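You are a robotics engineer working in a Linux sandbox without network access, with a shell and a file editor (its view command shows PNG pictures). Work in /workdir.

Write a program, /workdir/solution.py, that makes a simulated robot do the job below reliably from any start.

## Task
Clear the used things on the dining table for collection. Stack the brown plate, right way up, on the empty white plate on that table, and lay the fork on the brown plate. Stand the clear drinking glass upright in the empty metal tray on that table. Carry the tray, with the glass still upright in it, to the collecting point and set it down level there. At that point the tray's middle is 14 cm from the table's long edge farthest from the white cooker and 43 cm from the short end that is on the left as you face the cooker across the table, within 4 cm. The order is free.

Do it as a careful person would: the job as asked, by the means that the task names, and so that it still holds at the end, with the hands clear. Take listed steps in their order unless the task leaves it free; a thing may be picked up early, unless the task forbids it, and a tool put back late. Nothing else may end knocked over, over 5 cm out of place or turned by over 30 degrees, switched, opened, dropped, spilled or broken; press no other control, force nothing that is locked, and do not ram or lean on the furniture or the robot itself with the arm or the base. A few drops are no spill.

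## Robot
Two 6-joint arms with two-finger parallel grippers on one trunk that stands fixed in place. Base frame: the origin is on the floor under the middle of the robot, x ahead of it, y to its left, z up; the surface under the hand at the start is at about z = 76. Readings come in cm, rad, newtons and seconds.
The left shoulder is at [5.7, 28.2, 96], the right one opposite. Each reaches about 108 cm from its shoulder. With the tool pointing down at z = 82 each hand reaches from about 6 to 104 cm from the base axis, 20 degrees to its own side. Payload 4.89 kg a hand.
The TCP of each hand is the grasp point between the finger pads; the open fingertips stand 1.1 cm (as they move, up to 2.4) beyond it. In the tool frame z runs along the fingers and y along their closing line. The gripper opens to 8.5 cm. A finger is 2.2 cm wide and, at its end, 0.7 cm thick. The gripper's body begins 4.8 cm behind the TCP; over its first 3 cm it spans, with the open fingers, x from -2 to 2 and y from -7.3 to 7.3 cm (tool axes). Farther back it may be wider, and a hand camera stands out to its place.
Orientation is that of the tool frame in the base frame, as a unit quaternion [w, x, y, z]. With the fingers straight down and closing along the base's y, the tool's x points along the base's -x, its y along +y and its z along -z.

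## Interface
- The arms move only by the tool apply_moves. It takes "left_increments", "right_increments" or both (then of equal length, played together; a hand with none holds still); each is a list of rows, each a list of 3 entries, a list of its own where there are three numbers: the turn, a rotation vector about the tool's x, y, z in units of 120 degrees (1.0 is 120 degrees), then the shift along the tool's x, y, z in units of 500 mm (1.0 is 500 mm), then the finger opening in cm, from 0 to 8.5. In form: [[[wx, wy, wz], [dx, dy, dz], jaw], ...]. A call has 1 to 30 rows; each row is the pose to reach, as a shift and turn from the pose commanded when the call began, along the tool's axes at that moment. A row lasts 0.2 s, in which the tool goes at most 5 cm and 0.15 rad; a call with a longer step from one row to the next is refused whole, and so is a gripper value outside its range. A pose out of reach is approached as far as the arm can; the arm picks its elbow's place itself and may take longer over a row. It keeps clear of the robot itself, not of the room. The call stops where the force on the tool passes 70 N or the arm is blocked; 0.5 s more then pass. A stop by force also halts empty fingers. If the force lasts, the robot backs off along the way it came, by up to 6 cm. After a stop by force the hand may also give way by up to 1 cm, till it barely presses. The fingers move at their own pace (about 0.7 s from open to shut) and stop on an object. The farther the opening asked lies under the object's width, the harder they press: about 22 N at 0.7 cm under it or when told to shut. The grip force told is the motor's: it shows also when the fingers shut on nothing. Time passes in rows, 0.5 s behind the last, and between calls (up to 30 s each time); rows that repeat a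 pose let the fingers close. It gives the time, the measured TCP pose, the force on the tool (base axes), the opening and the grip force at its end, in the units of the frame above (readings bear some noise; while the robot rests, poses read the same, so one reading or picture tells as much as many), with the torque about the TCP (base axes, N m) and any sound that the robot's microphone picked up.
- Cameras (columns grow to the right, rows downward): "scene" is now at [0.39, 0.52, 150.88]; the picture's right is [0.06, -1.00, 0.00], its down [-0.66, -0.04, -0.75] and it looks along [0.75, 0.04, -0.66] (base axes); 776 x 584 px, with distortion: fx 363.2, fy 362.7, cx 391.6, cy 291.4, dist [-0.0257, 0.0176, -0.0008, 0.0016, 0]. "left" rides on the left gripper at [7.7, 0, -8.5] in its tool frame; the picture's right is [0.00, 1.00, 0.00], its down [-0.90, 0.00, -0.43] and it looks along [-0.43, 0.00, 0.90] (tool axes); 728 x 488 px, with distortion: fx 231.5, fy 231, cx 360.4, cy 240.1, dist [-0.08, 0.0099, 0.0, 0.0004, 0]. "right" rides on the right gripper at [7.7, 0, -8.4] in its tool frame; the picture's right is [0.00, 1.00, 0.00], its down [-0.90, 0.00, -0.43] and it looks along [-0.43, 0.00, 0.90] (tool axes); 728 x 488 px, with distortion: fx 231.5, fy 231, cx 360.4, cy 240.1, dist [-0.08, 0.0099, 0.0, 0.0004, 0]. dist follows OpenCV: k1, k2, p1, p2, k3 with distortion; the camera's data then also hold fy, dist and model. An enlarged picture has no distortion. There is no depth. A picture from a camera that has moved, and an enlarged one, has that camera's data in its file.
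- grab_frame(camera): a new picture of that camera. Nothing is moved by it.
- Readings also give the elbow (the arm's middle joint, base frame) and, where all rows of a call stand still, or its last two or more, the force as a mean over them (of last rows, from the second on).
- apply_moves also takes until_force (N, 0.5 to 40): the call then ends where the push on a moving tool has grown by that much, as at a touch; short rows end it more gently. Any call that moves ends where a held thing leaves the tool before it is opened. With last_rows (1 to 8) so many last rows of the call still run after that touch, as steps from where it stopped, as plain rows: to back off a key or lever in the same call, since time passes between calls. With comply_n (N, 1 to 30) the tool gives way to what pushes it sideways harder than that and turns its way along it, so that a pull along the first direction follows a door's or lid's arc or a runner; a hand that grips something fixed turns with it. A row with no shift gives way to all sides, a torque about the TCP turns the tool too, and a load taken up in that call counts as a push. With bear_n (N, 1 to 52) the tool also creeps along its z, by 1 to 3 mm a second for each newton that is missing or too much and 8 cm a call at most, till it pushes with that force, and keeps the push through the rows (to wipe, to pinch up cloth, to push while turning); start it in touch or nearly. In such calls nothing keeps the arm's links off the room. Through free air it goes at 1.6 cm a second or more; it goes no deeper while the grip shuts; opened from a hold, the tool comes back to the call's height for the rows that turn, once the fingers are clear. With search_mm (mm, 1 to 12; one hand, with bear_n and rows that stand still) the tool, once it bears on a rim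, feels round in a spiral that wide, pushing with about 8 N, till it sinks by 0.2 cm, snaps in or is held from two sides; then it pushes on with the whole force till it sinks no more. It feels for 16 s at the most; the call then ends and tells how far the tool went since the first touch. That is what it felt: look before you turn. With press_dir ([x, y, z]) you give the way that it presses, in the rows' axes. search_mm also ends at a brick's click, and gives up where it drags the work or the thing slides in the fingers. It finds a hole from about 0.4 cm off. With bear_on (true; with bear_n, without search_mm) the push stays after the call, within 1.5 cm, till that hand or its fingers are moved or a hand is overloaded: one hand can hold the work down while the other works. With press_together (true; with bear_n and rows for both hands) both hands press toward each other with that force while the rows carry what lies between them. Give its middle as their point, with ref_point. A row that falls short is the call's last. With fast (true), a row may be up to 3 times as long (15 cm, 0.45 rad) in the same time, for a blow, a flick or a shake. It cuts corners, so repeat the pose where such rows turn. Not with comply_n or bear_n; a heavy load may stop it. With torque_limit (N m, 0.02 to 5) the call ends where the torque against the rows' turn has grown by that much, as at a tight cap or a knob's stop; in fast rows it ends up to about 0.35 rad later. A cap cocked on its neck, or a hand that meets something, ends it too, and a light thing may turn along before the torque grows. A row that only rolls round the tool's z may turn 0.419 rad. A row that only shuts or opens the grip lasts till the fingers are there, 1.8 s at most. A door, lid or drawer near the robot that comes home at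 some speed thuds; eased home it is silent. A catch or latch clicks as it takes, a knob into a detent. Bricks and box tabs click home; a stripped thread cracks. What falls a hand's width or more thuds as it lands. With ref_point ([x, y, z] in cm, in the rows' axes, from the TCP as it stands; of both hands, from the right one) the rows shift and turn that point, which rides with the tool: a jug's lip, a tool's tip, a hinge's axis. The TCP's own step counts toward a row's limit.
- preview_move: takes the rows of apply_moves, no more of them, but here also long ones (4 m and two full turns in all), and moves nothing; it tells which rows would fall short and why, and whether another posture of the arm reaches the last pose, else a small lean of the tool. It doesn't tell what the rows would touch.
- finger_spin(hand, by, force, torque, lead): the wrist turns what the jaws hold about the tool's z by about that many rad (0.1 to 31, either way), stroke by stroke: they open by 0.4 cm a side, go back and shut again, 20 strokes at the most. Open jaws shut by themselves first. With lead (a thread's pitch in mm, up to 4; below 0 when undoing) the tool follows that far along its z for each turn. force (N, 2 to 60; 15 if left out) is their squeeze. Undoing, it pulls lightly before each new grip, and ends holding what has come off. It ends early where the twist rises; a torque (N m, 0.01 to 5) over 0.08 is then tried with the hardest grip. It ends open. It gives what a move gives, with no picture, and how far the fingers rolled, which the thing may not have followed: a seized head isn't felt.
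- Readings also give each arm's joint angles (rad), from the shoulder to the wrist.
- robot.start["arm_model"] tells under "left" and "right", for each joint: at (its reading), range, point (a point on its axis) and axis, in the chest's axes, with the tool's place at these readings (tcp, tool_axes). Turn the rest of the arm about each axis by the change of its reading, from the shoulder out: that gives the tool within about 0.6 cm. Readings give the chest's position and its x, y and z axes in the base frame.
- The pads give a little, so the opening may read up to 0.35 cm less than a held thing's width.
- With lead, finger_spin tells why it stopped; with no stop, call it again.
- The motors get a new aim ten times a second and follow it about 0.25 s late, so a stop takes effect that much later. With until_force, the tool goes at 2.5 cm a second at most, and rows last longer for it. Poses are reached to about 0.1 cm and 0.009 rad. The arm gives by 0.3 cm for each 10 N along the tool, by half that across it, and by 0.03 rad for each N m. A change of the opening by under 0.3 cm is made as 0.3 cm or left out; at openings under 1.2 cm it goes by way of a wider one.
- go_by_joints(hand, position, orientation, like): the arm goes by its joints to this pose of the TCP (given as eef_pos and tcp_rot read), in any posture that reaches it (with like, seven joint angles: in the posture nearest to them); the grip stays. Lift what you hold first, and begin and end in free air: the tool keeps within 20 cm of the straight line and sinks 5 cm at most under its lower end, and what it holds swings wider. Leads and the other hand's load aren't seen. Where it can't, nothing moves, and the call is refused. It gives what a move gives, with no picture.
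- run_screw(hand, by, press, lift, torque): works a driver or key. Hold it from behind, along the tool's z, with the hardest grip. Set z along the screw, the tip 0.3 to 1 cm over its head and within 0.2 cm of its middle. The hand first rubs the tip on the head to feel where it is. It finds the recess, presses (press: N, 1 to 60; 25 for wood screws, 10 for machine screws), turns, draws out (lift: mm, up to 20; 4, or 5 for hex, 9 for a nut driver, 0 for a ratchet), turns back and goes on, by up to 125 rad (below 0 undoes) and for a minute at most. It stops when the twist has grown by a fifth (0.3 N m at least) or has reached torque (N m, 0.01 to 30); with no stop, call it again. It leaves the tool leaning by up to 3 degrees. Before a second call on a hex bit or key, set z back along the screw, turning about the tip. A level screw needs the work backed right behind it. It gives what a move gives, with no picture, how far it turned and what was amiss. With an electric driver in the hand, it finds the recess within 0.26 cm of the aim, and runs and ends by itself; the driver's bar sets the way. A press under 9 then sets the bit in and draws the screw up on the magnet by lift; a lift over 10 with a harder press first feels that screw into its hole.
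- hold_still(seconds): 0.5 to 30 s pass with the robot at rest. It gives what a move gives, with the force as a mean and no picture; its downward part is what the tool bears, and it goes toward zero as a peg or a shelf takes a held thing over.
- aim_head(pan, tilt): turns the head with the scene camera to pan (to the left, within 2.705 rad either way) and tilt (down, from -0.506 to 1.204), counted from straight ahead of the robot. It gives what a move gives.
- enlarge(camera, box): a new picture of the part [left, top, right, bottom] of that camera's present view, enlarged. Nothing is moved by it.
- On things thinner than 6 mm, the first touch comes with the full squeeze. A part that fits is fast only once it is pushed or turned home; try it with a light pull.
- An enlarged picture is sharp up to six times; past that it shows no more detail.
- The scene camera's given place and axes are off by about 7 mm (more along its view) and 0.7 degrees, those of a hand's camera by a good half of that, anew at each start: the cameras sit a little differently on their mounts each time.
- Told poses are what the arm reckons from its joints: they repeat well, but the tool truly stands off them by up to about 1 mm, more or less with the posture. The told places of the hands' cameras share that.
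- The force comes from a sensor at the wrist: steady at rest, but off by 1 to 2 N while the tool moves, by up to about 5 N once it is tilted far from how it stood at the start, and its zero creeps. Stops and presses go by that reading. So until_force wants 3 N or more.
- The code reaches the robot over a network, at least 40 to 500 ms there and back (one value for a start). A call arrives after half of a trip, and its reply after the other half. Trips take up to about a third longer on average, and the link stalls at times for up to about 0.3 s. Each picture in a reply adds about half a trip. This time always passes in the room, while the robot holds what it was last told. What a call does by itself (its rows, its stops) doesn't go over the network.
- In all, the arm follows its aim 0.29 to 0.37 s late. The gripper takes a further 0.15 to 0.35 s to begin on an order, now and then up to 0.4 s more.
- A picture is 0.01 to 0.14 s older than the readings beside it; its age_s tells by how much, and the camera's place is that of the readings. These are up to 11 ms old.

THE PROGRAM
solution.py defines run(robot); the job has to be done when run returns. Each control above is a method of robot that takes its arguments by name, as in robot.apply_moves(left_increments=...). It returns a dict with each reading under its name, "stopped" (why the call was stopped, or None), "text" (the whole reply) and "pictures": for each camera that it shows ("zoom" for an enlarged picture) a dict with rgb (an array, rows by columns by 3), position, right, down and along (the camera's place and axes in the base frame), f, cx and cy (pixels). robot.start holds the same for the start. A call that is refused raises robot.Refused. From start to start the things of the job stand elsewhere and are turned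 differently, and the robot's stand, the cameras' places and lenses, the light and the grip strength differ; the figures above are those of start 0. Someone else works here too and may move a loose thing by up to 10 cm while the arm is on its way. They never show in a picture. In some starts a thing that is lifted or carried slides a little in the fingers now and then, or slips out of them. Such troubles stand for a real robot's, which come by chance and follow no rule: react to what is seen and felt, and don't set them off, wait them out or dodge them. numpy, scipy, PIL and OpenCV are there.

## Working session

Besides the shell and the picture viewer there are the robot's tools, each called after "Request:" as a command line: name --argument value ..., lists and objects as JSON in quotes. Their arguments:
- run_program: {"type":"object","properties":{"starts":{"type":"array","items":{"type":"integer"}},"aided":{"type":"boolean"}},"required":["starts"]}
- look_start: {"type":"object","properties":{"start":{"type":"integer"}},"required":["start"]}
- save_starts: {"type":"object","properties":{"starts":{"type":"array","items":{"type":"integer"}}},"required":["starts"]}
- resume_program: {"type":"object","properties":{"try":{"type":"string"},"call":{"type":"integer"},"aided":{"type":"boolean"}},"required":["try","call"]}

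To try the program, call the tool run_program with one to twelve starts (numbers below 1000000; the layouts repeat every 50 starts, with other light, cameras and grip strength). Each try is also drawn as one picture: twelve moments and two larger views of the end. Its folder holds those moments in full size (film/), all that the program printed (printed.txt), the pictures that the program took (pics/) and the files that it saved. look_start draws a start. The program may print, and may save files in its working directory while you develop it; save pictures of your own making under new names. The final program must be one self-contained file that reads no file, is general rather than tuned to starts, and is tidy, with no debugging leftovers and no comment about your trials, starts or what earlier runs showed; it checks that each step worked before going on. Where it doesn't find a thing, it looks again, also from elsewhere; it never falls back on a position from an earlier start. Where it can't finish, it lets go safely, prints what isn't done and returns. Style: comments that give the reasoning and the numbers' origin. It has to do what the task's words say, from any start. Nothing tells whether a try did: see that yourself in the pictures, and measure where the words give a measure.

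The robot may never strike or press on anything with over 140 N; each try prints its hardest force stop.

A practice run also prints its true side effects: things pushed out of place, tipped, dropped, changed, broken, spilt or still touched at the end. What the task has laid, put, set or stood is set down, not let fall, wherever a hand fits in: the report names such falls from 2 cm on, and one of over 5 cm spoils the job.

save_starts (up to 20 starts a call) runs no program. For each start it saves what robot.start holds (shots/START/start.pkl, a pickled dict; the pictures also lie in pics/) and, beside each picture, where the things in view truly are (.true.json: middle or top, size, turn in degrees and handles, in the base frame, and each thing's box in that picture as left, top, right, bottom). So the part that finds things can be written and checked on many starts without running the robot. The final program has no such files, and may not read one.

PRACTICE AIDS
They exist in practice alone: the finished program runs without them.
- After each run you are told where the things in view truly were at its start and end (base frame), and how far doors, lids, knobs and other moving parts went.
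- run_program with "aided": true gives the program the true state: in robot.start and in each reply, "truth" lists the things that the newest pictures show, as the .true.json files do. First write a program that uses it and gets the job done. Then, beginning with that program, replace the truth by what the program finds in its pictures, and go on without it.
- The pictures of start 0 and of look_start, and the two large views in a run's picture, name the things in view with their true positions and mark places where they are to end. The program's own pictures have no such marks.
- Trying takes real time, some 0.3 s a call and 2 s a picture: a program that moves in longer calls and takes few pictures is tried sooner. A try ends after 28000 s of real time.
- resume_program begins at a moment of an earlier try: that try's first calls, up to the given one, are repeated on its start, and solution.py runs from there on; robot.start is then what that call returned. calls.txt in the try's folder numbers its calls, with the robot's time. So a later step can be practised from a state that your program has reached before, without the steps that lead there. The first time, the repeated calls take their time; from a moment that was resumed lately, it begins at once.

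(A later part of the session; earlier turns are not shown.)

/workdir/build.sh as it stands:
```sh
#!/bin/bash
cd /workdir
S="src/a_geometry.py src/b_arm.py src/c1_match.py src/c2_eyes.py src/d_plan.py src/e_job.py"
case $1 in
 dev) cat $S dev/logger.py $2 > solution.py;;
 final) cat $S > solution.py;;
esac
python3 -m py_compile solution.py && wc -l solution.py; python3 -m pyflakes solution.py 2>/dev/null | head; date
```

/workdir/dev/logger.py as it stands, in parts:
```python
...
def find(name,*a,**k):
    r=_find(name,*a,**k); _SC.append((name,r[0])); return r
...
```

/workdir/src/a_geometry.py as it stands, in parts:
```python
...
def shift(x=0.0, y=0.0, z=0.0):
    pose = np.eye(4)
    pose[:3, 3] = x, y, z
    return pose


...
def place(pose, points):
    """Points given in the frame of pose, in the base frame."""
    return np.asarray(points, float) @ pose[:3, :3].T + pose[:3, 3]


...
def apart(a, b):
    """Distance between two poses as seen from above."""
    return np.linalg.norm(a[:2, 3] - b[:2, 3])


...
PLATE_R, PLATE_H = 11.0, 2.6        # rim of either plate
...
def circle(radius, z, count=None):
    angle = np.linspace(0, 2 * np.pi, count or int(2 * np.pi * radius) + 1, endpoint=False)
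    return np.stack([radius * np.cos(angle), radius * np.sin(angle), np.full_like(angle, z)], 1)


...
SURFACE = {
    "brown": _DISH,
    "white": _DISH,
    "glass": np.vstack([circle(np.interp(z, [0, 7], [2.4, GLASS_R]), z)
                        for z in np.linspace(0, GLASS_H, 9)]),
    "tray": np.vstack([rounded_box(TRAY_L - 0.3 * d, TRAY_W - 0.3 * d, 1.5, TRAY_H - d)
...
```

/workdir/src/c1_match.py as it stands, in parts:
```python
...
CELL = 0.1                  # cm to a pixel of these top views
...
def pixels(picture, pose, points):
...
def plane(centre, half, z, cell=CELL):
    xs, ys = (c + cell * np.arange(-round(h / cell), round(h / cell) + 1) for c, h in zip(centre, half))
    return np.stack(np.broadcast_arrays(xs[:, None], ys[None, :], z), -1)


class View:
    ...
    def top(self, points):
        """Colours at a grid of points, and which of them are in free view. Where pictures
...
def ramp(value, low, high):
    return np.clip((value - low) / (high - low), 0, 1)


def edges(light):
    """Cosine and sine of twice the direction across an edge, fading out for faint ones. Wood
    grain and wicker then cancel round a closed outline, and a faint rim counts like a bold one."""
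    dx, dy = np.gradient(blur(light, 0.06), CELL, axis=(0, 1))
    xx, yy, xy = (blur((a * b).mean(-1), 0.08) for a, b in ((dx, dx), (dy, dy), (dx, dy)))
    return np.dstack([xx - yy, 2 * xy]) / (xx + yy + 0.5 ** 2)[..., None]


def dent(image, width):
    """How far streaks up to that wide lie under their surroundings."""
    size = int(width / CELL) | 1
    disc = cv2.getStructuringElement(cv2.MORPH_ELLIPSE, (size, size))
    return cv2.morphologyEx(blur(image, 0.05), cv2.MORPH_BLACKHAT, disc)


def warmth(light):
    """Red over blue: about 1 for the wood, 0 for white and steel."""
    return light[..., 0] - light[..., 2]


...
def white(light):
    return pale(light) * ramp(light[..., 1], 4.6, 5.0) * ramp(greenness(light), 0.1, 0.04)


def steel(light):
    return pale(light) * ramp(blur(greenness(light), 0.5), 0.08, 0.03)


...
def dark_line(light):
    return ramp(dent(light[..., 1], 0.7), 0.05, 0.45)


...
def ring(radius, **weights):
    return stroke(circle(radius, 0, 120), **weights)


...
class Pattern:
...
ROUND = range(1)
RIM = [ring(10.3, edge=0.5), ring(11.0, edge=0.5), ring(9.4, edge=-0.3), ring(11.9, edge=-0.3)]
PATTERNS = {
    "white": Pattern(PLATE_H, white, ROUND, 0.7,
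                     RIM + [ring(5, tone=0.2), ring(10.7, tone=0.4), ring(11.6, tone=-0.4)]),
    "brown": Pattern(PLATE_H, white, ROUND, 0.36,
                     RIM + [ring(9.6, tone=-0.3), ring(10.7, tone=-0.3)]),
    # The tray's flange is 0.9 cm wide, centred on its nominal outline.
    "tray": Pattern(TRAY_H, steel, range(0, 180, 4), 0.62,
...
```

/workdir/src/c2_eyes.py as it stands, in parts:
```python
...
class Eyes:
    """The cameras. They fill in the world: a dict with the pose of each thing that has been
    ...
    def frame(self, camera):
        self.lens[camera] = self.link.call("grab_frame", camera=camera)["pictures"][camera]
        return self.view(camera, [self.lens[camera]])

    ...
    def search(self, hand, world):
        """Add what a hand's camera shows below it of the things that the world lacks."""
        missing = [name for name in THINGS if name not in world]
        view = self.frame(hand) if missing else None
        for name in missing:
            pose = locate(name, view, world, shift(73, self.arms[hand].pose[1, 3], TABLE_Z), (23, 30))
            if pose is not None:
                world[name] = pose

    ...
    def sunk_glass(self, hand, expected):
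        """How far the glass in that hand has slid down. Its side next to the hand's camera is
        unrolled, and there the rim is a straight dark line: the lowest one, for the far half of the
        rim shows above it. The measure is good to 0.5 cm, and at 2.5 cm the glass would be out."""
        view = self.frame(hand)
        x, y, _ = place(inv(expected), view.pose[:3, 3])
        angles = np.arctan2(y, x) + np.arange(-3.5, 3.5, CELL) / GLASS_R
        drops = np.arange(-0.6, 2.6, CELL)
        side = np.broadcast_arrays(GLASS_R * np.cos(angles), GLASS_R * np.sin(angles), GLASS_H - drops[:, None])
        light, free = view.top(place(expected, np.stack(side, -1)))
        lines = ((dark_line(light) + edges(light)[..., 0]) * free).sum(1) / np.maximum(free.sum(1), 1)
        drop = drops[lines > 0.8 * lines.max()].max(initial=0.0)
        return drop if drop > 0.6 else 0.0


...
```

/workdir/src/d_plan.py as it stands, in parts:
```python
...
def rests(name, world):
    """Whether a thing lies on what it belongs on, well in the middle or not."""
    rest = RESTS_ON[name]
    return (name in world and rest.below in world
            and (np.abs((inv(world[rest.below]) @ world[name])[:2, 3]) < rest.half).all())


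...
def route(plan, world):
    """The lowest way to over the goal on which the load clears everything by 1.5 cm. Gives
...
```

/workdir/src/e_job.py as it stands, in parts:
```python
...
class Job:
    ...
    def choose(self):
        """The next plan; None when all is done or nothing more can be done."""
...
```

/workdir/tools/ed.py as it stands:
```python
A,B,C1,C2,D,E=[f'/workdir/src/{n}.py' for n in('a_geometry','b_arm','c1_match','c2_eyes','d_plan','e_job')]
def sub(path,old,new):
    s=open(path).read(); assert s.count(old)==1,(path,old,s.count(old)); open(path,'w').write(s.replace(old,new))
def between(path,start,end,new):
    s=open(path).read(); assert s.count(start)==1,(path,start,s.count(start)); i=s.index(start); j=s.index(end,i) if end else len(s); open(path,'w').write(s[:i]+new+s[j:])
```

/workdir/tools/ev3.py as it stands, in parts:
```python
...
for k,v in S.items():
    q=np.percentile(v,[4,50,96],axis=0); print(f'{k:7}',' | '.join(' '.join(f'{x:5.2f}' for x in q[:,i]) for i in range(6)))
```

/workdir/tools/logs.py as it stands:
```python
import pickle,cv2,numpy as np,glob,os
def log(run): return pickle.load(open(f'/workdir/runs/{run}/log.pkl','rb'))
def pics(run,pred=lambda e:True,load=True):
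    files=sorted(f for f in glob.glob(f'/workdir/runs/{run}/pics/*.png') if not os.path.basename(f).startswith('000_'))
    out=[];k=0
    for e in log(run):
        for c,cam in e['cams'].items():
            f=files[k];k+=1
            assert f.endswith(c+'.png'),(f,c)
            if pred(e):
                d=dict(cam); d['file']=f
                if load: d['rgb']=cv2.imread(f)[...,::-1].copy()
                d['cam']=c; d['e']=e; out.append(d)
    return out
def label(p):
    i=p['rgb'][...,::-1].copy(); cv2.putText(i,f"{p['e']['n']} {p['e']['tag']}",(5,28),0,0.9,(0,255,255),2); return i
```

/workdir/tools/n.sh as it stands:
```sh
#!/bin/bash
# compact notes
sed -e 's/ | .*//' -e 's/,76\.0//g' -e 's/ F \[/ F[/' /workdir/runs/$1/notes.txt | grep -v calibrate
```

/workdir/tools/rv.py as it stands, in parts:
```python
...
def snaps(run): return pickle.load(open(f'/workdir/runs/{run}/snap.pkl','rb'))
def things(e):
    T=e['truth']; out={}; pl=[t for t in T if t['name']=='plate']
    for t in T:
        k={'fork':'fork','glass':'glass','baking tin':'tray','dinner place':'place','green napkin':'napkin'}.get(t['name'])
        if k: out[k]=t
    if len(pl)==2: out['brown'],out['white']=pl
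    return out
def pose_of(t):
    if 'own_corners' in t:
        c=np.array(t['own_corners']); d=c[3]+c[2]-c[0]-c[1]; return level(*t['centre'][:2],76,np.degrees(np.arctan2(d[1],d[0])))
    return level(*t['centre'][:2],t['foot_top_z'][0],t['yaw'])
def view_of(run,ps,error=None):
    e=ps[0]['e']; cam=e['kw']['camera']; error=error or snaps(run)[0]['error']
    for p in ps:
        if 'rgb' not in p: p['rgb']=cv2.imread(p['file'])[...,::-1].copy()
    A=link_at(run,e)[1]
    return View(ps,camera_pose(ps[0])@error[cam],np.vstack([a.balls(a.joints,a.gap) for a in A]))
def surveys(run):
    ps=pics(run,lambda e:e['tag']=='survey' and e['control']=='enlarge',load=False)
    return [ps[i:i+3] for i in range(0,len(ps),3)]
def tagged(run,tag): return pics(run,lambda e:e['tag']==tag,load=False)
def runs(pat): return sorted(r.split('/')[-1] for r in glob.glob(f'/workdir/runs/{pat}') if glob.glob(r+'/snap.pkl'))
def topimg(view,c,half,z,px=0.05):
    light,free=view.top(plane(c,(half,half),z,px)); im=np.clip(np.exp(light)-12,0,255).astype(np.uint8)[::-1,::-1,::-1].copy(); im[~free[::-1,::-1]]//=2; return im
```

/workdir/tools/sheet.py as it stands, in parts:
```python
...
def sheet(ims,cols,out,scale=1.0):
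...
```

```bash
cd /workdir && python3 - <<'E'
import sys; sys.path.insert(0,'/workdir/tools')
from ed import *
between(E,'''            unhook = [] if rests''','''        # A way higher''','''            first = [] if rests("glass", world) else [("pull", "tray"), ("seat", "tray")]
            first += [("goal", name) for name in ready if name in ("brown", "fork")]
            if "glass" in world and apart(world["glass"], corner) < 40:     # within the tray's sweep
                first.append(("stopover", "glass"))
            stages.insert(0, first)
''')
E
cat > tools/smoke.py <<'E'
import sys; sys.path.insert(0,'/workdir/tools')
from rv import *
for run in sys.argv[1:]:
    L=log(run)
    for s in snaps(run):
        r=type('R',(),{})(); r.start=pickle.load(open(f"/workdir/shots/{int(run.split('start')[1])%50}/start.pkl",'rb'))
        j=Job(r); j.world=dict(s['world']); t=time.time(); p=j.choose()
        print(run,s['n'],dict(j.attempts),p and p.arm.side,f'{time.time()-t:.0f}s', p and p.name in SURFACE and not p.pin and round(max(q[2,3] for q in route(p,j.world)[1])-76,1))
E
python3 tools/smoke.py 031_start208; ./build.sh dev; grep -h "sunk\|FAILED\|STOP" runs/033*/notes.txt | cut -c1-150; tools/n.sh 033_start212
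```

```text
031_start208 28 {('goal', 'brown'): 1} left 3s 4.2
031_start208 50 {('goal', 'fork'): 1} left 2s 5.4
031_start208 59 {('goal', 'fork'): 1} left 2s 5.4
031_start208 79 {('stopover', 'glass'): 1} right 9s 2.0
031_start208 97 {('seat', 'tray'): 1} right 3s 1.2
031_start208 115 {('pull', 'tray'): 1} left 0s False
031_start208 139 {('pull', 'tray'): 1} left 0s False
031_start208 163 {('goal', 'glass'): 1} right 2s 6.1
031_start208 183 {('goal', 'tray'): 1} left 1s 3.0
031_start208 201 {('goal', 'napkin'): 1} right 0s False
1500 solution.py
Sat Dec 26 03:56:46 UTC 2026
[36]   sunk 1.5 true 1.9
[39]   sunk 0.0 true 0.4
[106]   approach FAILED
[36]   sunk 0.0 true 0.0
[39]   sunk 0.0 true 0.0
[31]   approach FAILED
[45]   sunk 2.0 true 2.1
[48]   sunk 0.0 true 0.2
[32]   approach FAILED
[46]   sunk 0.0 true 0.1
[49]   sunk 2.5 true 0.1
[36]   sunk 0.0 true 0.0
[39]   sunk 0.0 true 0.0
[78]   STOP stopped in row 5 (left hand): the held thing left the tool; the commanded pose is now the measured one
[78]   carry FAILED gap 0.00 F [0.3, -0.3, 0.8] h5.4
[36]   sunk 0.0 true 0.1
[39]   sunk 0.0 true 0.1
[32]   approach FAILED
[47]   sunk 0.0 true 0.1
[50]   sunk 2.2 true 0.0
[23] corner (53.1,70.0 y-0) co1.20
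[28] SURVEY 12s brown(65.0,21.0)e0.0 white(91.4,30.9)e0.4 tray(64.5,-14.6 y-80)e0.2 glass(93.2,-7.8)e0.6 fork(81.1,-2.5 y-104)e0.1 napkin(69.8,-43.6 y5)e0.6
[28] PLAN goal glass right lean 15 to (64.5,-14.6) turn 0 2s
[31]   close glass (92.9,-7.4)e0.1 moved 0.5 gl1.09 gl0.00
[33]   take True gap 6.63 F[0.5, 0.5, 2.6] short 0.07
[36]   sunk 1.5 true 1.9
[37]   close tray (64.5,-14.6 y-80)e0.2 moved 0.0 tr0.82
[39]   sunk 0.0 true 0.4
[40]   close tray (63.9,-14.7 y-80)e0.5 moved 0.7 tr0.80
[40]   carry True gap 6.55 F[0.5, -0.2, -0.4] h6.1
[42]   set_down True gap 6.55 F[0.4, -0.1, 1.3] dz 1.87
[50] SURVEY 11s brown(65.0,21.0)e0.1 white(91.3,30.9)e0.4 tray(63.8,-14.7 y-80)e0.5 glass(64.5,-14.9,76.4)e0.4 fork(81.3,-2.6 y-106)e0.1 napkin(69.8,-43.6 y5)e0.6
[50] PLAN goal brown left lean 58 to (91.3,30.9) turn 0 2s
[53]   close brown (65.0,21.0)e0.0 moved 0.0 br0.67 br0.18
[55]   take True gap 0.59 F[3.1, -2.2, 4.2] short 0.39
[58]   held (77.2,25.7,80.4)e0.3 exp (77.2,25.7,80.4)e0.3 true z [79.8, 84.1] br0.36
[59]   close white (92.1,31.3)e1.1!! moved 0.8 wh1.28
[61]   held (91.2,30.3,80.0)e0.3 exp (91.4,30.9,80.0)e0.3 true z [79.3, 83.6] br0.38
[62]   close white (91.1,30.9)e0.2 moved 0.3 wh0.87
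[62]   carry True gap 0.43 F[0.0, -0.8, -3.5] h4.2
[64]   set_down True gap 0.43 F[-0.9, 0.6, 1.5] dz 0.19
[72] SURVEY 11s brown(91.6,31.3,76.9)e0.5 white(91.3,30.9)e0.5 tray(63.8,-14.7 y-80)e0.5 glass(64.5,-14.9,76.4)e0.4 fork(81.3,-2.6 y-106)e0.1 napkin(69.8,-43.6 y5)e0.6
[72] PLAN goal fork left lean 0 to (91.6,31.3) turn 61 1s
[75]   close fork (81.5,-2.7 y-103)e0.3 moved 0.6 fo1.26 fo0.00
[77]   take True gap 1.40 F[0.1, -0.1, 0.3] short 0.06
[80]   close brown None  br0.30 br0.33
[82]   close brown (91.9,31.2,76.9)e0.9!! moved 0.4 br0.31 br0.39
[82]   carry True gap 1.40 F[-0.4, -0.2, -0.1] h5.4
[84]   set_down True gap 1.40 F[0.1, 0.4, -0.2] dz 1.23
[92] SURVEY 10s brownNone white(91.0,30.8)e0.1 tray(63.8,-14.7 y-80)e0.5 glass(64.5,-14.9,76.4)e0.4 forkNone napkin(69.8,-43.6 y5)e0.6
[94]  SEARCH left brownNone white(91.0,30.8)e0.1 tray(63.8,-14.7 y-80)e0.5 glass(64.5,-14.9,76.4)e0.4 forkNone napkin(69.8,-43.6 y5)e0.6
[96]  SEARCH left brown(90.6,30.9,76.9)e0.7 white(91.0,30.8)e0.1 tray(63.8,-14.7 y-80)e0.5 glass(64.5,-14.9,76.4)e0.4 forkNone napkin(69.8,-43.6 y5)e0.6
[98]  SEARCH left brown(90.6,30.9,76.9)e0.7 white(91.0,30.8)e0.1 tray(63.8,-14.7 y-80)e0.5 glass(64.5,-14.9,76.4)e0.4 fork(91.7,31.6,78.6 y-49)e0.2 napkin(69.8,-43.6 y5)e0.6
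[100]  SEARCH right brown(90.6,30.9,76.9)e0.7 white(91.0,30.8)e0.1 tray(63.8,-14.7 y-80)e0.5 glass(64.5,-14.9,76.4)e0.4 fork(91.7,31.6,78.6 y-49)e0.2 napkin(69.8,-43.6 y5)e0.6
[101]  SEARCH right brown(90.6,30.9,76.9)e0.7 white(91.0,30.8)e0.1 tray(63.8,-14.7 y-80)e0.5 glass(64.5,-14.9,76.4)e0.4 fork(91.7,31.6,78.6 y-49)e0.2 napkin(69.8,-43.6 y5)e0.6
[102]  SEARCH right brown(90.6,30.9,76.9)e0.7 white(91.0,30.8)e0.1 tray(63.8,-14.7 y-80)e0.5 glass(64.5,-14.9,76.4)e0.4 fork(91.7,31.6,78.6 y-49)e0.2 napkin(69.8,-43.6 y5)e0.6
[103] PLAN goal tray left lean 8 to (66.8,26.9) turn -10 0s
[106]   close tray (62.2,-15.0 y-80)e2.2!! moved 1.7 tr0.70
[106]   approach FAILED
[112] SURVEY 10s brownNone white(91.0,30.8)e0.1 tray(63.8,-14.7 y-80)e0.5 glass(64.5,-14.9,76.4)e0.4 forkNone napkin(69.8,-43.6 y5)e0.6
[114]  SEARCH left brownNone white(91.0,30.8)e0.1 tray(63.8,-14.7 y-80)e0.5 glass(64.5,-14.9,76.4)e0.4 forkNone napkin(69.8,-43.6 y5)e0.6
[116]  SEARCH left brownNone white(91.0,30.8)e0.1 tray(63.8,-14.7 y-80)e0.5 glass(64.5,-14.9,76.4)e0.4 forkNone napkin(69.8,-43.6 y5)e0.6
[118]  SEARCH left brown(91.2,31.1,76.9)e0.1 white(91.0,30.8)e0.1 tray(63.8,-14.7 y-80)e0.5 glass(64.5,-14.9,76.4)e0.4 fork(91.8,31.7,78.6 y-46)e0.4 napkin(69.8,-43.6 y5)e0.6
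[120]  SEARCH right brown(91.2,31.1,76.9)e0.1 white(91.0,30.8)e0.1 tray(63.8,-14.7 y-80)e0.5 glass(64.5,-14.9,76.4)e0.4 fork(91.8,31.7,78.6 y-46)e0.4 napkin(69.8,-43.6 y5)e0.6
[121]  SEARCH right brown(91.2,31.1,76.9)e0.1 white(91.0,30.8)e0.1 tray(63.8,-14.7 y-80)e0.5 glass(64.5,-14.9,76.4)e0.4 fork(91.8,31.7,78.6 y-46)e0.4 napkin(69.8,-43.6 y5)e0.6
[122]  SEARCH right brown(91.2,31.1,76.9)e0.1 white(91.0,30.8)e0.1 tray(63.8,-14.7 y-80)e0.5 glass(64.5,-14.9,76.4)e0.4 fork(91.8,31.7,78.6 y-46)e0.4 napkin(69.8,-43.6 y5)e0.6
[123] PLAN goal tray left lean 8 to (66.8,26.9) turn -10 0s
[126]   close tray (62.2,-15.0 y-80)e2.1!! moved 1.6 tr0.71
[128]   take True gap 0.27 F[0.8, 0.0, 2.3] short 0.04
[131]   carry True gap 0.27 F[-0.6, -0.3, -3.5] h3.0
[133]   set_down True gap 0.27 F[-0.2, -0.2, -2.1] dz -0.02
[141] SURVEY 8s brownNone white(91.0,30.8)e0.1 tray(67.3,27.2 y-91)e0.7 glass(67.5,26.7,76.4)e0.4 forkNone napkin(69.8,-43.6 y5)e0.6
[143]  SEARCH left brownNone white(91.0,30.8)e0.1 tray(67.3,27.2 y-91)e0.7 glass(67.5,26.7,76.4)e0.4 forkNone napkin(69.8,-43.6 y5)e0.6
[145]  SEARCH left brownNone white(91.0,30.8)e0.1 tray(67.3,27.2 y-91)e0.7 glass(67.5,26.7,76.4)e0.4 forkNone napkin(69.8,-43.6 y5)e0.6
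[147]  SEARCH left brown(91.2,31.2,76.9)e0.0 white(91.0,30.8)e0.1 tray(67.3,27.2 y-91)e0.7 glass(67.5,26.7,76.4)e0.4 fork(91.7,31.6,78.6 y-48)e0.2 napkin(69.8,-43.6 y5)e0.6
[149]  SEARCH right brown(91.2,31.2,76.9)e0.0 white(91.0,30.8)e0.1 tray(67.3,27.2 y-91)e0.7 glass(67.5,26.7,76.4)e0.4 fork(91.7,31.6,78.6 y-48)e0.2 napkin(69.8,-43.6 y5)e0.6
[150]  SEARCH right brown(91.2,31.2,76.9)e0.0 white(91.0,30.8)e0.1 tray(67.3,27.2 y-91)e0.7 glass(67.5,26.7,76.4)e0.4 fork(91.7,31.6,78.6 y-48)e0.2 napkin(69.8,-43.6 y5)e0.6
[151]  SEARCH right brown(91.2,31.2,76.9)e0.0 white(91.0,30.8)e0.1 tray(67.3,27.2 y-91)e0.7 glass(67.5,26.7,76.4)e0.4 fork(91.7,31.6,78.6 y-48)e0.2 napkin(69.8,-43.6 y5)e0.6
```

```bash
cd /workdir && for r in runs/03[013]*; do echo -n "$(basename $r): "; grep SURVEY $r/notes.txt | sed -e 's/.*brown\([^ ]*\) white.*| /\1 /' | awk '{s=""; for(i=2;i<=NF;i++) if($i~/^br/) s=s "/" substr($i,3); printf "%s%s  ", ($1~/76.9/?"S":($1~/None/?"N":"t")), s}'; echo; done | cut -c1-200; grep -h "held" runs/03[013]*/notes.txt | sed 's/.*br//' | sort -n | tr '\n' ' '
```

```text
030_start0: t/0.68  t/0.82/0.29  S/0.54/0.63  S/0.49/0.52  S/0.49/0.54  
030_start11: t/0.69  t/0.83/0.28  t/0.83/0.28  t/0.83/0.28  S/0.61/0.71  S/0.57/0.66  S/0.54/0.65  S/0.54/0.65  
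031_start201: t/0.75  S/0.72/0.75  S/0.63/0.69  S/0.63/0.68  S/0.63/0.69  S/0.63/0.68  S/0.62/0.69  S/0.63/0.69  S/0.63/0.69  S/0.63/0.69  S/0.63/0.70  S/0.60/0.67  S/0.58/0.64  S/0.61/0.67  S/0.58/0.
031_start202: t/0.64  S/0.54/0.57  S/0.51/0.55  S/0.50/0.56  S/0.51/0.56  S/0.51/0.56  S/0.52/0.57  S/0.46/0.53  S/0.48/0.53  
031_start203: t/0.65  t/0.78/0.25  S/0.63/0.69  S/0.55/0.63  S/0.55/0.63  
031_start204: t/0.68  t/0.81/0.27  t/0.81/0.27  t/0.81/0.27  t/0.81/0.27  S/0.58/0.58  S/0.52/0.52  S/0.47/0.53  S/0.48/0.53  
031_start205: t/0.72  S/0.65/0.75  S/0.55/0.65  S/0.55/0.66  S/0.55/0.66  S/0.55/0.66  S/0.55/0.66  S/0.54/0.66  S/0.54/0.66  S/0.54/0.63  S/0.54/0.63  
031_start206: t/0.64  t/0.77/0.27  S/0.58/0.64  S/0.56/0.57  S/0.55/0.55  
031_start207: t/0.72  t/0.86/0.20  t/0.87/0.20  S/0.57/0.65  S/0.54/0.63  S/0.51/0.60  
031_start208: t/0.70  S/0.71/0.75  S/0.70/0.75  S/0.67/0.72  S/0.67/0.73  S/0.66/0.73  S/0.67/0.72  S/0.66/0.72  S/0.66/0.73  S/0.65/0.71  S/0.66/0.73  
031_start209: t/0.68  t/0.82/0.28  S/0.52/0.60  S/0.53/0.60  S/0.43/0.54  S/0.46/0.54  
031_start210: t/0.61  t/0.73/0.27  S/0.45/0.55  S/0.45/0.51  S/0.42/0.53  
031_start212: t/0.57  t/0.68/0.10  S/0.38/0.47  S/0.37/0.46  S/0.37/0.46  S/0.37/0.46  S/0.37/0.47  S/0.38/0.47  S/0.37/0.46  S/0.37/0.45  S/0.36/0.45  S/0.35/0.45  S/0.35/0.46  S/0.35/0.46  
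031_start213: t/0.71  S/0.60/0.71  S/0.58/0.69  S/0.58/0.70  S/0.59/0.69  S/0.58/0.70  S/0.58/0.70  S/0.57/0.69  S/0.58/0.69  
033_start201: t/0.74  
033_start205: t/0.71  
033_start212: t/0.55  t/0.66/0.08  S/0.35/0.43  N/0.34/0.34  N/0.32/0.33  N/0.31/0.32  
033_start214: t/0.66  t/0.80/0.27  S/0.60/0.68  S/0.54/0.57  S/0.51/0.61  
033_start215: t/0.71  t/0.85/0.24  t/0.84/0.29  S/0.63/0.74  S/0.57/0.68  S/0.56/0.66  
033_start216: t/0.69  t/0.83/0.29  t/0.83/0.29  S/0.66/0.73  S/0.59/0.70  S/0.55/0.67  
033_start217: t/0.75  
033_start218: t/0.58  t/0.70/0.27  S/0.47/0.53  S/0.47/0.54  S/0.38/0.42  S/0.41/0.45  
033_start219: t/0.60  t/0.73/0.28  S/0.54/0.62  S/0.46/0.53  S/0.47/0.54  
033_start220: t/0.65  t/0.79/0.24  t/0.78/0.24  S/0.57/0.66  S/0.56/0.63  S/0.55/0.56  
033_start221: t/0.65  
033_start222: t/0.59  
[233]   STOP stopped in row 5 (right hand): the held thing left the tool; the commanded pose is now the measured one [78]   STOP stopped in row 5 (left hand): the held thing left the tool; the commanded pose is now the measured one 0.36 0.38 0.38 0.38 0.40 0.40 0.40 0.42 0.43 0.43 0.43 0.45 0.46 0.47 0.47 0.49 0.56 0.59 0.59 0.60 0.63 0.63 0.64 0.65 0.66 0.69 0.71 0.71 0.72 0.74 0.74 0.75 0.76 0.78 0.80 0.80 0.82 0.82 0.84 0.85 0.87 0.94 
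```

```bash
cd /workdir && cat > /tmp/t2.py <<'E'
import sys,os; sys.path.insert(0,'/workdir/tools')
from rv import *
ims=[]
for run in ['033_start212','033_start214','033_start215','033_start216','033_start218','033_start219','033_start220','031_start209']:
    ps=surveys(run)[-1]; v=view_of(run,ps); T=things(ps[0]['e'])
    ims.append(topimg(v,T['white']['centre'][:2],15,76+3.5,0.08))
sheet(ims,4,'/workdir/view/a.png')
E
python3 /tmp/t2.py
```

```text
(no output)
```

View /workdir/view/a.png

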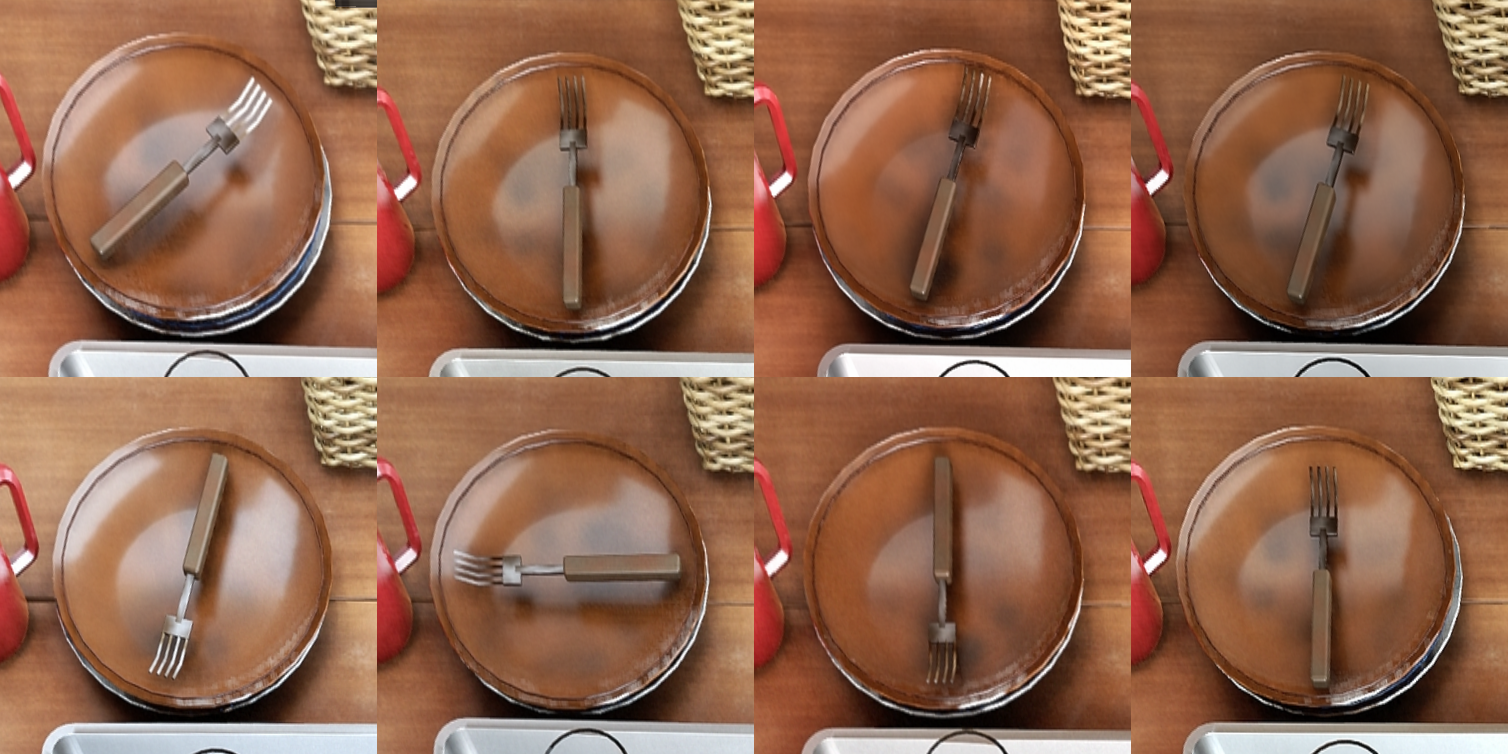

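```bash
cd /workdir && grep SURVEY runs/033_start212/notes.txt | sed 's/.*| //'; cat > /tmp/t3.py <<'E'
import sys,os; sys.path.insert(0,'/workdir/tools')
from rv import *
import pickle
# radial profiles of cues round the true brown plate
rs=np.arange(8.6,12.6,0.15)
print('r    ',' '.join(f'{r:5.2f}' for r in rs))
for kind in('table','stack','white'):
  acc=[]
  for run in runs('03[13]*'):
    S=surveys(run)
    ps=S[-1] if kind=='stack' else S[0]
    T=things(ps[0]['e'])
    if 'brown' not in T or (kind=='stack' and T['brown']['foot_top_z'][0]<76.5): continue
    v=view_of(run,ps); name='white' if kind=='white' else 'brown'
    g=shift(*T[name]['centre'][:2],T[name]['foot_top_z'][0])
    sc,p=find(name,v,g,(0.7,0.7))
    pts=plane(p[:2,3],(14,14),g[2,3]+PLATE_H); light,free=v.top(pts)
    E=edges(light); D=dark_line(light); W=white(light); D2=ramp(dent(light[...,0],0.5),0.02,0.15)
    row=[]
    for r in rs:
        c=circle(r,0,180); a=np.arctan2(c[:,1],c[:,0]); at=((c[:,:2]+14)/CELL).T
        f=lambda F:map_coordinates(F,at,order=1)
        row.append([(f(E[...,0])*np.cos(2*a)+f(E[...,1])*np.sin(2*a)).mean(),f(D).mean(),f(W).mean(),f(D2).mean()])
    acc.append(row)
  acc=np.array(acc)
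  for k,n in enumerate(('edge','dark','white','dark2')): print(kind[:2],n[:3]+n[-1],' '.join(f'{x:5.2f}' for x in acc[:,:,k].mean(0)))
E
python3 /tmp/t3.py
```

```text
br0.55 wh0.98 tr0.67 gl0.75 gl0.16 fo0.76 fo0.31 na0.74
br0.66 br0.08 wh1.19 tr0.85 gl1.26 gl1.31 fo0.90 fo0.31 na0.88
br0.35 br0.43 wh0.52 tr0.85 gl1.26 gl1.30 fo0.92 fo0.39 na0.88
br0.34 br0.34 wh0.71 tr0.85 gl1.26 gl1.30 fo0.50 na0.88
br0.32 br0.33 wh0.70 tr0.85 gl1.26 gl1.30 fo0.50 na0.88
br0.31 br0.32 wh0.63 tr0.91 gl1.23 gl1.28 fo0.51 na0.83
r      8.60  8.75  8.90  9.05  9.20  9.35  9.50  9.65  9.80  9.95 10.10 10.25 10.40 10.55 10.70 10.85 11.00 11.15 11.30 11.45 11.60 11.75 11.90 12.05 12.20 12.35 12.50
ta edge  0.09  0.08  0.08  0.08  0.08  0.08  0.09  0.15  0.23  0.37  0.59  0.75  0.75  0.66  0.57  0.64  0.76  0.78  0.62  0.38  0.23  0.18  0.17  0.16  0.15  0.14  0.12
ta dark  0.00  0.00  0.00  0.00  0.00  0.00  0.00  0.00  0.01  0.04  0.07  0.16  0.38  0.45  0.35  0.25  0.08  0.06  0.13  0.10  0.05  0.02  0.01  0.01  0.01  0.01  0.01
ta whie  0.09  0.09  0.08  0.07  0.07  0.07  0.06  0.06  0.06  0.06  0.07  0.09  0.09  0.06  0.05  0.07  0.16  0.15  0.06  0.02  0.01  0.01  0.01  0.02  0.02  0.02  0.02
ta dar2  0.00  0.00  0.00  0.00  0.00  0.00  0.00  0.00  0.00  0.03  0.09  0.23  0.45  0.48  0.25  0.10  0.03  0.09  0.24  0.18  0.07  0.02  0.01  0.01  0.01  0.01  0.01
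st edge  0.02  0.02  0.03  0.04  0.06  0.10  0.14  0.17  0.21  0.32  0.50  0.63  0.63  0.55  0.49  0.58  0.70  0.73  0.65  0.51  0.40  0.34  0.30  0.24  0.19  0.16  0.13
st dark  0.02  0.02  0.02  0.02  0.02  0.02  0.01  0.01  0.03  0.04  0.08  0.20  0.29  0.25  0.21  0.13  0.08  0.13  0.19  0.19  0.14  0.10  0.08  0.07  0.06  0.05  0.04
st whie  0.12  0.13  0.13  0.13  0.13  0.13  0.12  0.12  0.12  0.12  0.13  0.12  0.14  0.15  0.15  0.22  0.27  0.25  0.20  0.14  0.13  0.10  0.08  0.07  0.06  0.06  0.08
st dar2  0.03  0.03  0.03  0.03  0.03  0.02  0.02  0.02  0.04  0.06  0.12  0.27  0.38  0.31  0.21  0.12  0.08  0.16  0.27  0.26  0.18  0.13  0.10  0.09  0.08  0.06  0.05
wh edge  0.00  0.00  0.00  0.00  0.00  0.01  0.01  0.02  0.06  0.29  0.67  0.79  0.80  0.70  0.41  0.43  0.77  0.91  0.89  0.66  0.33  0.16  0.10  0.08  0.07  0.07  0.07
wh dark  0.00  0.00  0.00  0.00  0.00  0.00  0.00  0.00  0.00  0.00  0.08  0.42  0.50  0.12  0.02  0.01  0.01  0.02  0.09  0.11  0.05  0.02  0.01  0.00  0.00  0.00  0.01
wh whie  1.00  1.00  1.00  1.00  1.00  1.00  1.00  1.00  1.00  1.00  1.00  0.96  0.93  1.00  1.00  1.00  0.99  0.76  0.26  0.08  0.03  0.02  0.02  0.01  0.01  0.01  0.01
wh dar2  0.00  0.00  0.00  0.00  0.00  0.00  0.00  0.00  0.00  0.01  0.18  0.69  0.79  0.29  0.04  0.02  0.02  0.10  0.34  0.33  0.10  0.03  0.01  0.01  0.01  0.01  0.01
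```

```bash
cd /workdir && cat > /tmp/t4.py <<'E'
import sys,os; sys.path.insert(0,'/workdir/tools')
from rv import *
def glaze(light): return ramp(dent(light[...,0],0.6),0.02,0.15)*(1-white(light))
def chalk(light): return ramp(warmth(light),0.4,0.2)*ramp(light[...,1],4.6,5.0)
def mix(light): return 0.5*ramp(dent(light[...,0],0.6),0.02,0.15)-chalk(light)
V={'old':PATTERNS['brown'],
 'a':Pattern(PLATE_H,white,ROUND,0.36,[ring(10.3,edge=0.5),ring(11.05,edge=0.5),ring(9.2,edge=-0.4),ring(12.6,edge=-0.2),ring(9.6,tone=-0.3),ring(7.5,tone=-0.3)]),
 'b':Pattern(PLATE_H,chalk,ROUND,0.36,[ring(10.3,edge=0.5),ring(11.05,edge=0.5),ring(9.2,edge=-0.4),ring(12.6,edge=-0.2),ring(9.6,tone=-0.4),ring(7.5,tone=-0.4)]),
 'c':Pattern(PLATE_H,mix,ROUND,0.36,[ring(10.3,edge=0.5),ring(11.05,edge=0.5),ring(9.2,edge=-0.4),ring(12.6,edge=-0.2),ring(10.45,tone=0.8)]),
}
res={k:{} for k in V}
for run in runs('03[13]*'):
    S=surveys(run)
    for kind,ps in(('table',S[0]),('stack',S[-1])):
        T=things(ps[0]['e'])
        if 'brown' not in T or (kind=='stack' and T['brown']['foot_top_z'][0]<76.5): continue
        v=view_of(run,ps); g=shift(*T['brown']['centre'][:2],T['brown']['foot_top_z'][0])
        for k,P in V.items():
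            PATTERNS['brown']=P
            sc,p=find('brown',v,g,(3,3)); res[k].setdefault(kind,[]).append(sc); res[k].setdefault(kind+'err',[]).append(apart(p,g))
            if kind=='table':
                res[k].setdefault('onwhite',[]).append(find('brown',v,shift(*T['white']['centre'][:2],76.9),(5,5))[0])
            else:
                res[k].setdefault('else',[]).append(find('brown',v,shift(72,-28,76),(25,28))[0])
for k in V:
    print(k,' | '.join(f'{n} {min(x):.2f} {np.median(x):.2f} {max(x):.2f}' for n,x in res[k].items()))
E
python3 /tmp/t4.py
```

```text
old table 0.55 0.66 0.75 | tableerr 0.02 0.13 0.32 | onwhite 0.08 0.27 0.29 | stack 0.27 0.48 0.61 | stackerr 0.05 0.31 1.02 | else 0.09 0.14 0.22
a table 0.46 0.66 0.76 | tableerr 0.06 0.11 0.31 | onwhite 0.13 0.27 0.30 | stack 0.38 0.60 0.71 | stackerr 0.07 0.17 0.87 | else 0.13 0.17 0.21
b table 0.50 0.71 0.77 | tableerr 0.05 0.12 0.32 | onwhite -0.07 0.07 0.10 | stack 0.41 0.63 0.74 | stackerr 0.06 0.16 0.88 | else 0.15 0.18 0.21
c table 0.76 0.95 1.05 | tableerr 0.04 0.17 0.41 | onwhite 0.00 0.23 0.31 | stack 0.60 0.82 0.90 | stackerr 0.06 0.27 0.66 | else 0.17 0.19 0.25
```

```bash
cd /workdir && cat > /tmp/t5.py <<'E'
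import sys,os; sys.path.insert(0,'/workdir/tools')
from rv import *
def glaze(light): return ramp(dent(light[...,0],0.6),0.02,0.15)-2.5*ramp(warmth(light),0.4,0.2)*ramp(light[...,1],4.6,5.0)
V={'old':PATTERNS['brown'],
 'c':Pattern(PLATE_H,glaze,ROUND,0.36,[ring(10.3,edge=0.5),ring(11.05,edge=0.5),ring(9.2,edge=-0.4),ring(12.6,edge=-0.2),ring(10.45,tone=0.4)]),
}
res={k:{} for k in V}
def add(k,n,x): res[k].setdefault(n,[]).append(x)
for run in runs('03[13]*'):
    S=surveys(run)
    cases=[('table',S[0]),('stack',S[-1])]+[('held',[p]) for p in tagged(run,'held_plate')+tagged(run,'shifted_plate')]+[('close',[p]) for p in tagged(run,'close:brown')[:3] if p['e']['kw']['camera']=='scene']
    cases+=[('hand',[p]) for p in pics(run,lambda e:e['n']<14 and e['control']=='grab_frame',load=False)]
    for kind,ps in cases:
        T=things(ps[0]['e'])
        if 'brown' not in T or (kind=='stack' and T['brown']['foot_top_z'][0]<76.5): continue
        v=view_of(run,ps); g=shift(*T['brown']['centre'][:2],T['brown']['centre'][2]-1.4)
        if kind=='hand' and apart(g,v.pose)>30: continue
        for k,P in V.items():
            PATTERNS['brown']=P
            sc,p=find('brown',v,g,(3,3)); add(k,kind,sc); add(k,kind+'err',apart(p,g))
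            if kind in('table','hand'):
                add(k,kind+'onwhite',find('brown',v,shift(*T['white']['centre'][:2],76.9),(5,5))[0])
            if kind in('stack','hand'):
                add(k,kind+'else',find('brown',v,shift(72,-35,76),(25,22))[0])
for k in V:
    print(k)
    for n,x in res[k].items(): print(f'   {n} {len(x)}: {min(x):.2f} {np.median(x):.2f} {max(x):.2f}')
E
python3 /tmp/t5.py
```

```text
old
   table 19: 0.55 0.66 0.75
   tableerr 19: 0.02 0.13 0.32
   tableonwhite 19: 0.08 0.27 0.29
   stack 19: 0.27 0.48 0.61
   stackerr 19: 0.05 0.31 1.02
   stackelse 19: 0.09 0.14 0.22
   held 38: 0.31 0.52 0.78
   helderr 38: 0.01 0.24 1.64
   close 55: 0.13 0.51 0.76
   closeerr 55: 0.02 0.66 1.26
   hand 76: 0.09 0.41 0.59
   handerr 76: 0.04 0.15 1.70
   handonwhite 76: -0.18 0.01 0.21
   handelse 76: 0.03 0.11 0.21
c
   table 19: 0.74 0.95 1.04
   tableerr 19: 0.02 0.16 0.42
   tableonwhite 19: -0.19 0.03 0.11
   stack 19: 0.58 0.80 0.89
   stackerr 19: 0.06 0.27 0.66
   stackelse 19: 0.16 0.18 0.24
   held 38: 0.45 0.75 0.99
   helderr 38: 0.05 0.23 1.50
   close 55: 0.22 0.78 1.07
   closeerr 55: 0.01 0.26 1.44
   hand 76: 0.14 0.52 0.90
   handerr 76: 0.01 0.16 1.23
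   handonwhite 76: -0.31 -0.13 0.23
   handelse 76: 0.06 0.14 0.29
```

```bash
cd /workdir && cat > /tmp/e2.py <<'E'
import sys; sys.path.insert(0,'/workdir/tools')
from ed import *
sub(C1,'''def steel(light):
''','''def glaze_line(light):
    """A fine dark line runs round the brown plate. The white plate has one too, so white counts
    against it."""
    chalk = ramp(warmth(light), 0.4, 0.2) * ramp(light[..., 1], 4.6, 5.0)
    return ramp(dent(light[..., 0], 0.6), 0.02, 0.15) - 2.5 * chalk


def steel(light):
''')
between(C1,'RIM = [ring(10.3','''    # The tray's flange''','''RIM = [ring(10.3, edge=0.5), ring(11.0, edge=0.5)]
PATTERNS = {
    "white": Pattern(PLATE_H, white, ROUND, 0.7,
                     RIM + [ring(9.4, edge=-0.3), ring(11.9, edge=-0.3),
                            ring(5, tone=0.2), ring(10.7, tone=0.4), ring(11.6, tone=-0.4)]),
    # Its outer ring is wide, for when stacked the white plate's rim shows right beside it.
    "brown": Pattern(PLATE_H, glaze_line, ROUND, 0.42,
                     RIM + [ring(9.2, edge=-0.4), ring(12.6, edge=-0.2), ring(10.45, tone=0.4)]),
''')
between(C2,'''        """How far the glass in that hand''','''        view = self.frame(hand)
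        x, y, _''','''        """How far the glass in that hand has slid down. Its side next to the hand's camera is
        unrolled, and there the rim is a straight dark line. The measure is good to about 0.5 cm,
        and after 2.5 cm the glass would be out of the fingers."""
''')
sub(C2,"drop = drops[lines > 0.8 * lines.max()].max(initial=0.0)","drop = drops[np.argmax(lines)]")
E
python3 /tmp/e2.py && ./build.sh dev && cat > /tmp/t6.py <<'E'
import sys,os; sys.path.insert(0,'/workdir/tools')
from rv import *
for run in runs('033*'):
    for p in tagged(run,'sunk_glass:left')+tagged(run,'sunk_glass:right'):
        t=things(p['e'])['glass']; out=[]
        for s in (0,1,2):
            ey=type('E',(),{'frame':lambda self,h:view_of(run,[p])})()
            out.append(Eyes.sunk_glass(ey,'x',shift(*t['centre'][:2],t['foot_top_z'][0]+s)))
        print(run,p['e']['n'],np.round(out,1))
E
python3 /tmp/t6.py; python3 tools/smoke.py 031_start213 | head -4
```

```text
1509 solution.py
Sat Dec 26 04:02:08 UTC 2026
033_start212 36 [0.  0.8 1.8]
033_start212 39 [0.  0.7 1.7]
033_start214 36 [0.  0.9 1.9]
033_start214 39 [0.  0.9 1.9]
033_start215 45 [0. 1. 2.]
033_start215 48 [0.  0.9 1.9]
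033_start216 46 [0. 0. 1.]
033_start216 49 [0.  0.8 1.8]
033_start218 36 [0.  0.8 1.8]
033_start218 39 [0.  0.8 1.8]
033_start219 36 [0.  0.7 1.7]
033_start219 39 [0.  0.8 1.8]
033_start220 47 [0. 0. 0.]
033_start220 50 [1.8 0.  0. ]
031_start213 28 {('goal', 'brown'): 1} left 4s 4.2
031_start213 50 {('goal', 'fork'): 1} left 4s 5.4
031_start213 74 {('seat', 'tray'): 1} right 2s 1.2
031_start213 92 {('pull', 'tray'): 1} left 0s False
```

```bash
cd /workdir && cat > /tmp/t7.py <<'E'
import sys,os; sys.path.insert(0,'/workdir/tools')
from rv import *
ims=[]
for run in ['033_start216','033_start220','033_start212']:
    print(run,[l for l in open(f'/workdir/runs/{run}/notes.txt') if 'PLAN goal glass' in l][-1])
    for p in tagged(run,'sunk_glass:left')+tagged(run,'sunk_glass:right'):
        t=things(p['e'])['glass']; v=view_of(run,[p]); im=p['rgb'][...,::-1].copy()
        g=shift(*t['centre'][:2],t['foot_top_z'][0])
        for u in pixels(p,v.pose,place(g,np.r_[circle(3.3,9.5,24),circle(2.4,0,12)])): cv2.circle(im,tuple(int(x) for x in u),1,(0,255,0),-1)
        ims.append(im[:,120:620])
sheet(ims,3,'/workdir/view/a.png')
E
python3 /tmp/t7.py
```

```text
033_start216 [38] PLAN goal glass right lean 30 to (61.5,-24.1) turn 0 2s

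033_start220 [38] PLAN goal glass right lean 30 to (69.9,-25.5) turn 1 2s

033_start212 [28] PLAN goal glass right lean 15 to (64.5,-14.6) turn 0 2s
```

View /workdir/view/a.png

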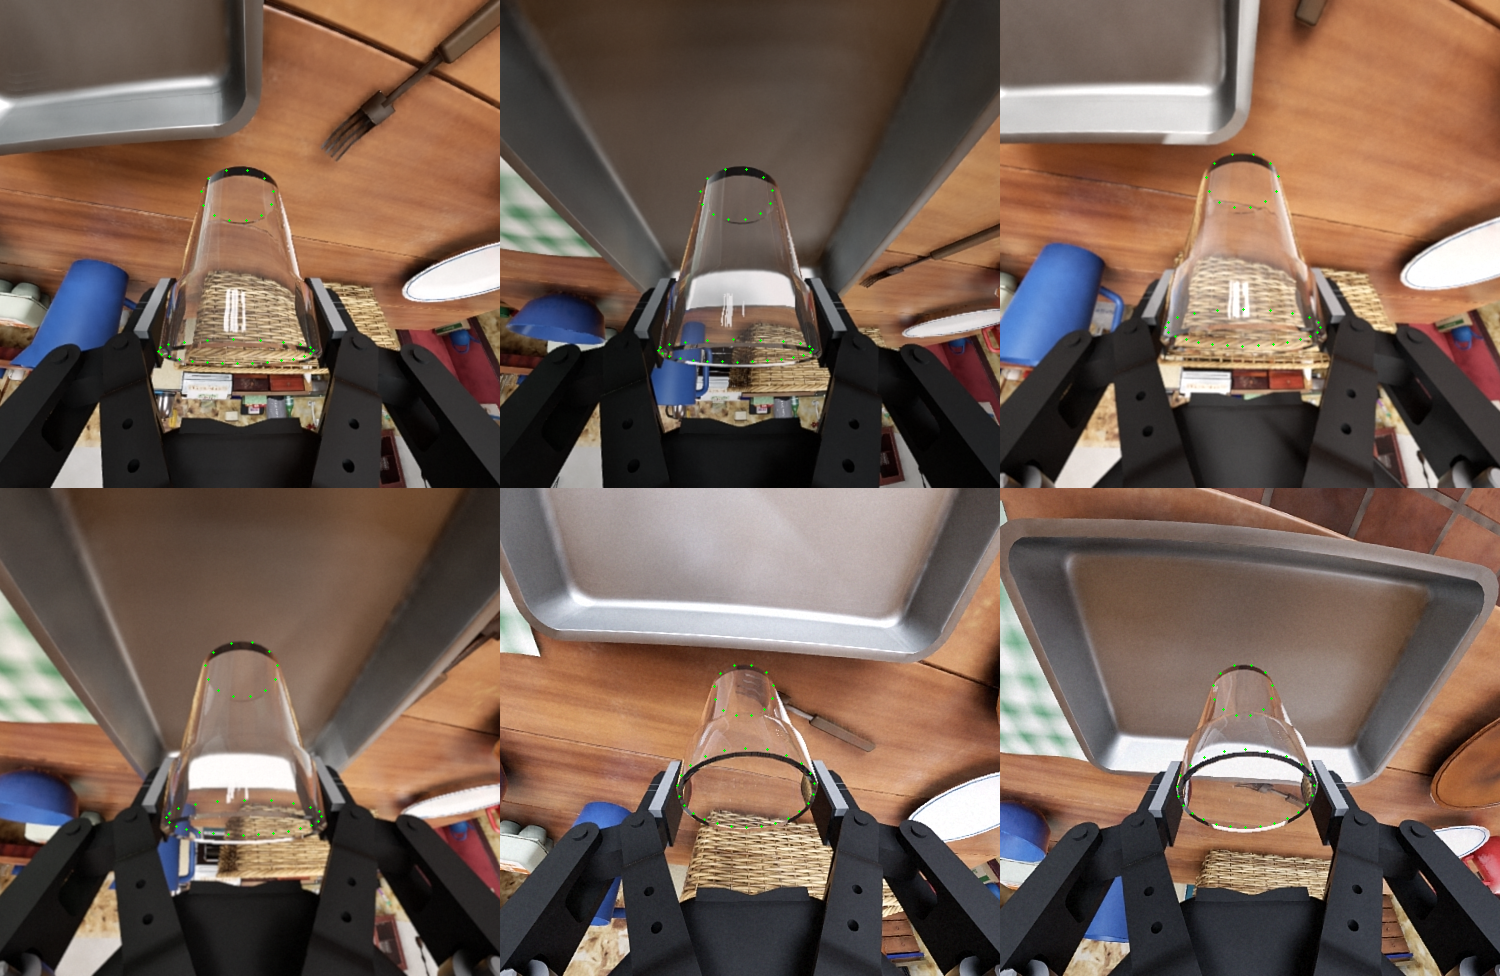

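```bash
cd /workdir && python3 - <<'E'
import sys; sys.path.insert(0,'/workdir/tools')
from ed import *
sub(C2,"        return drop if drop > 0.6 else 0.0\n","        return drop if drop > 0.6 and lines.max() > 0.9 else 0.0      # a clear rim gives 1.3 or more\n")
E
sed -e 's/out.append(Eyes.sunk_glass(ey,.x.,shift(\*t\[.centre.\]\[:2\],t\[.foot_top_z.\]\[0\]+s)))/&/' /tmp/t6.py > /tmp/t6b.py; python3 /tmp/t6b.py; ./build.sh dev
```

```text
033_start212 36 [0.  0.8 1.8]
033_start212 39 [0.  0.7 1.7]
033_start214 36 [0.  0.9 1.9]
033_start214 39 [0.  0.9 1.9]
033_start215 45 [0. 1. 2.]
033_start215 48 [0.  0.9 1.9]
033_start216 46 [0. 0. 1.]
033_start216 49 [0.  0.8 1.8]
033_start218 36 [0.  0.8 1.8]
033_start218 39 [0.  0.8 1.8]
033_start219 36 [0. 0. 0.]
033_start219 39 [0.  0.8 1.8]
033_start220 47 [0. 0. 0.]
033_start220 50 [0. 0. 0.]
1509 solution.py
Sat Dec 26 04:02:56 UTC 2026
```

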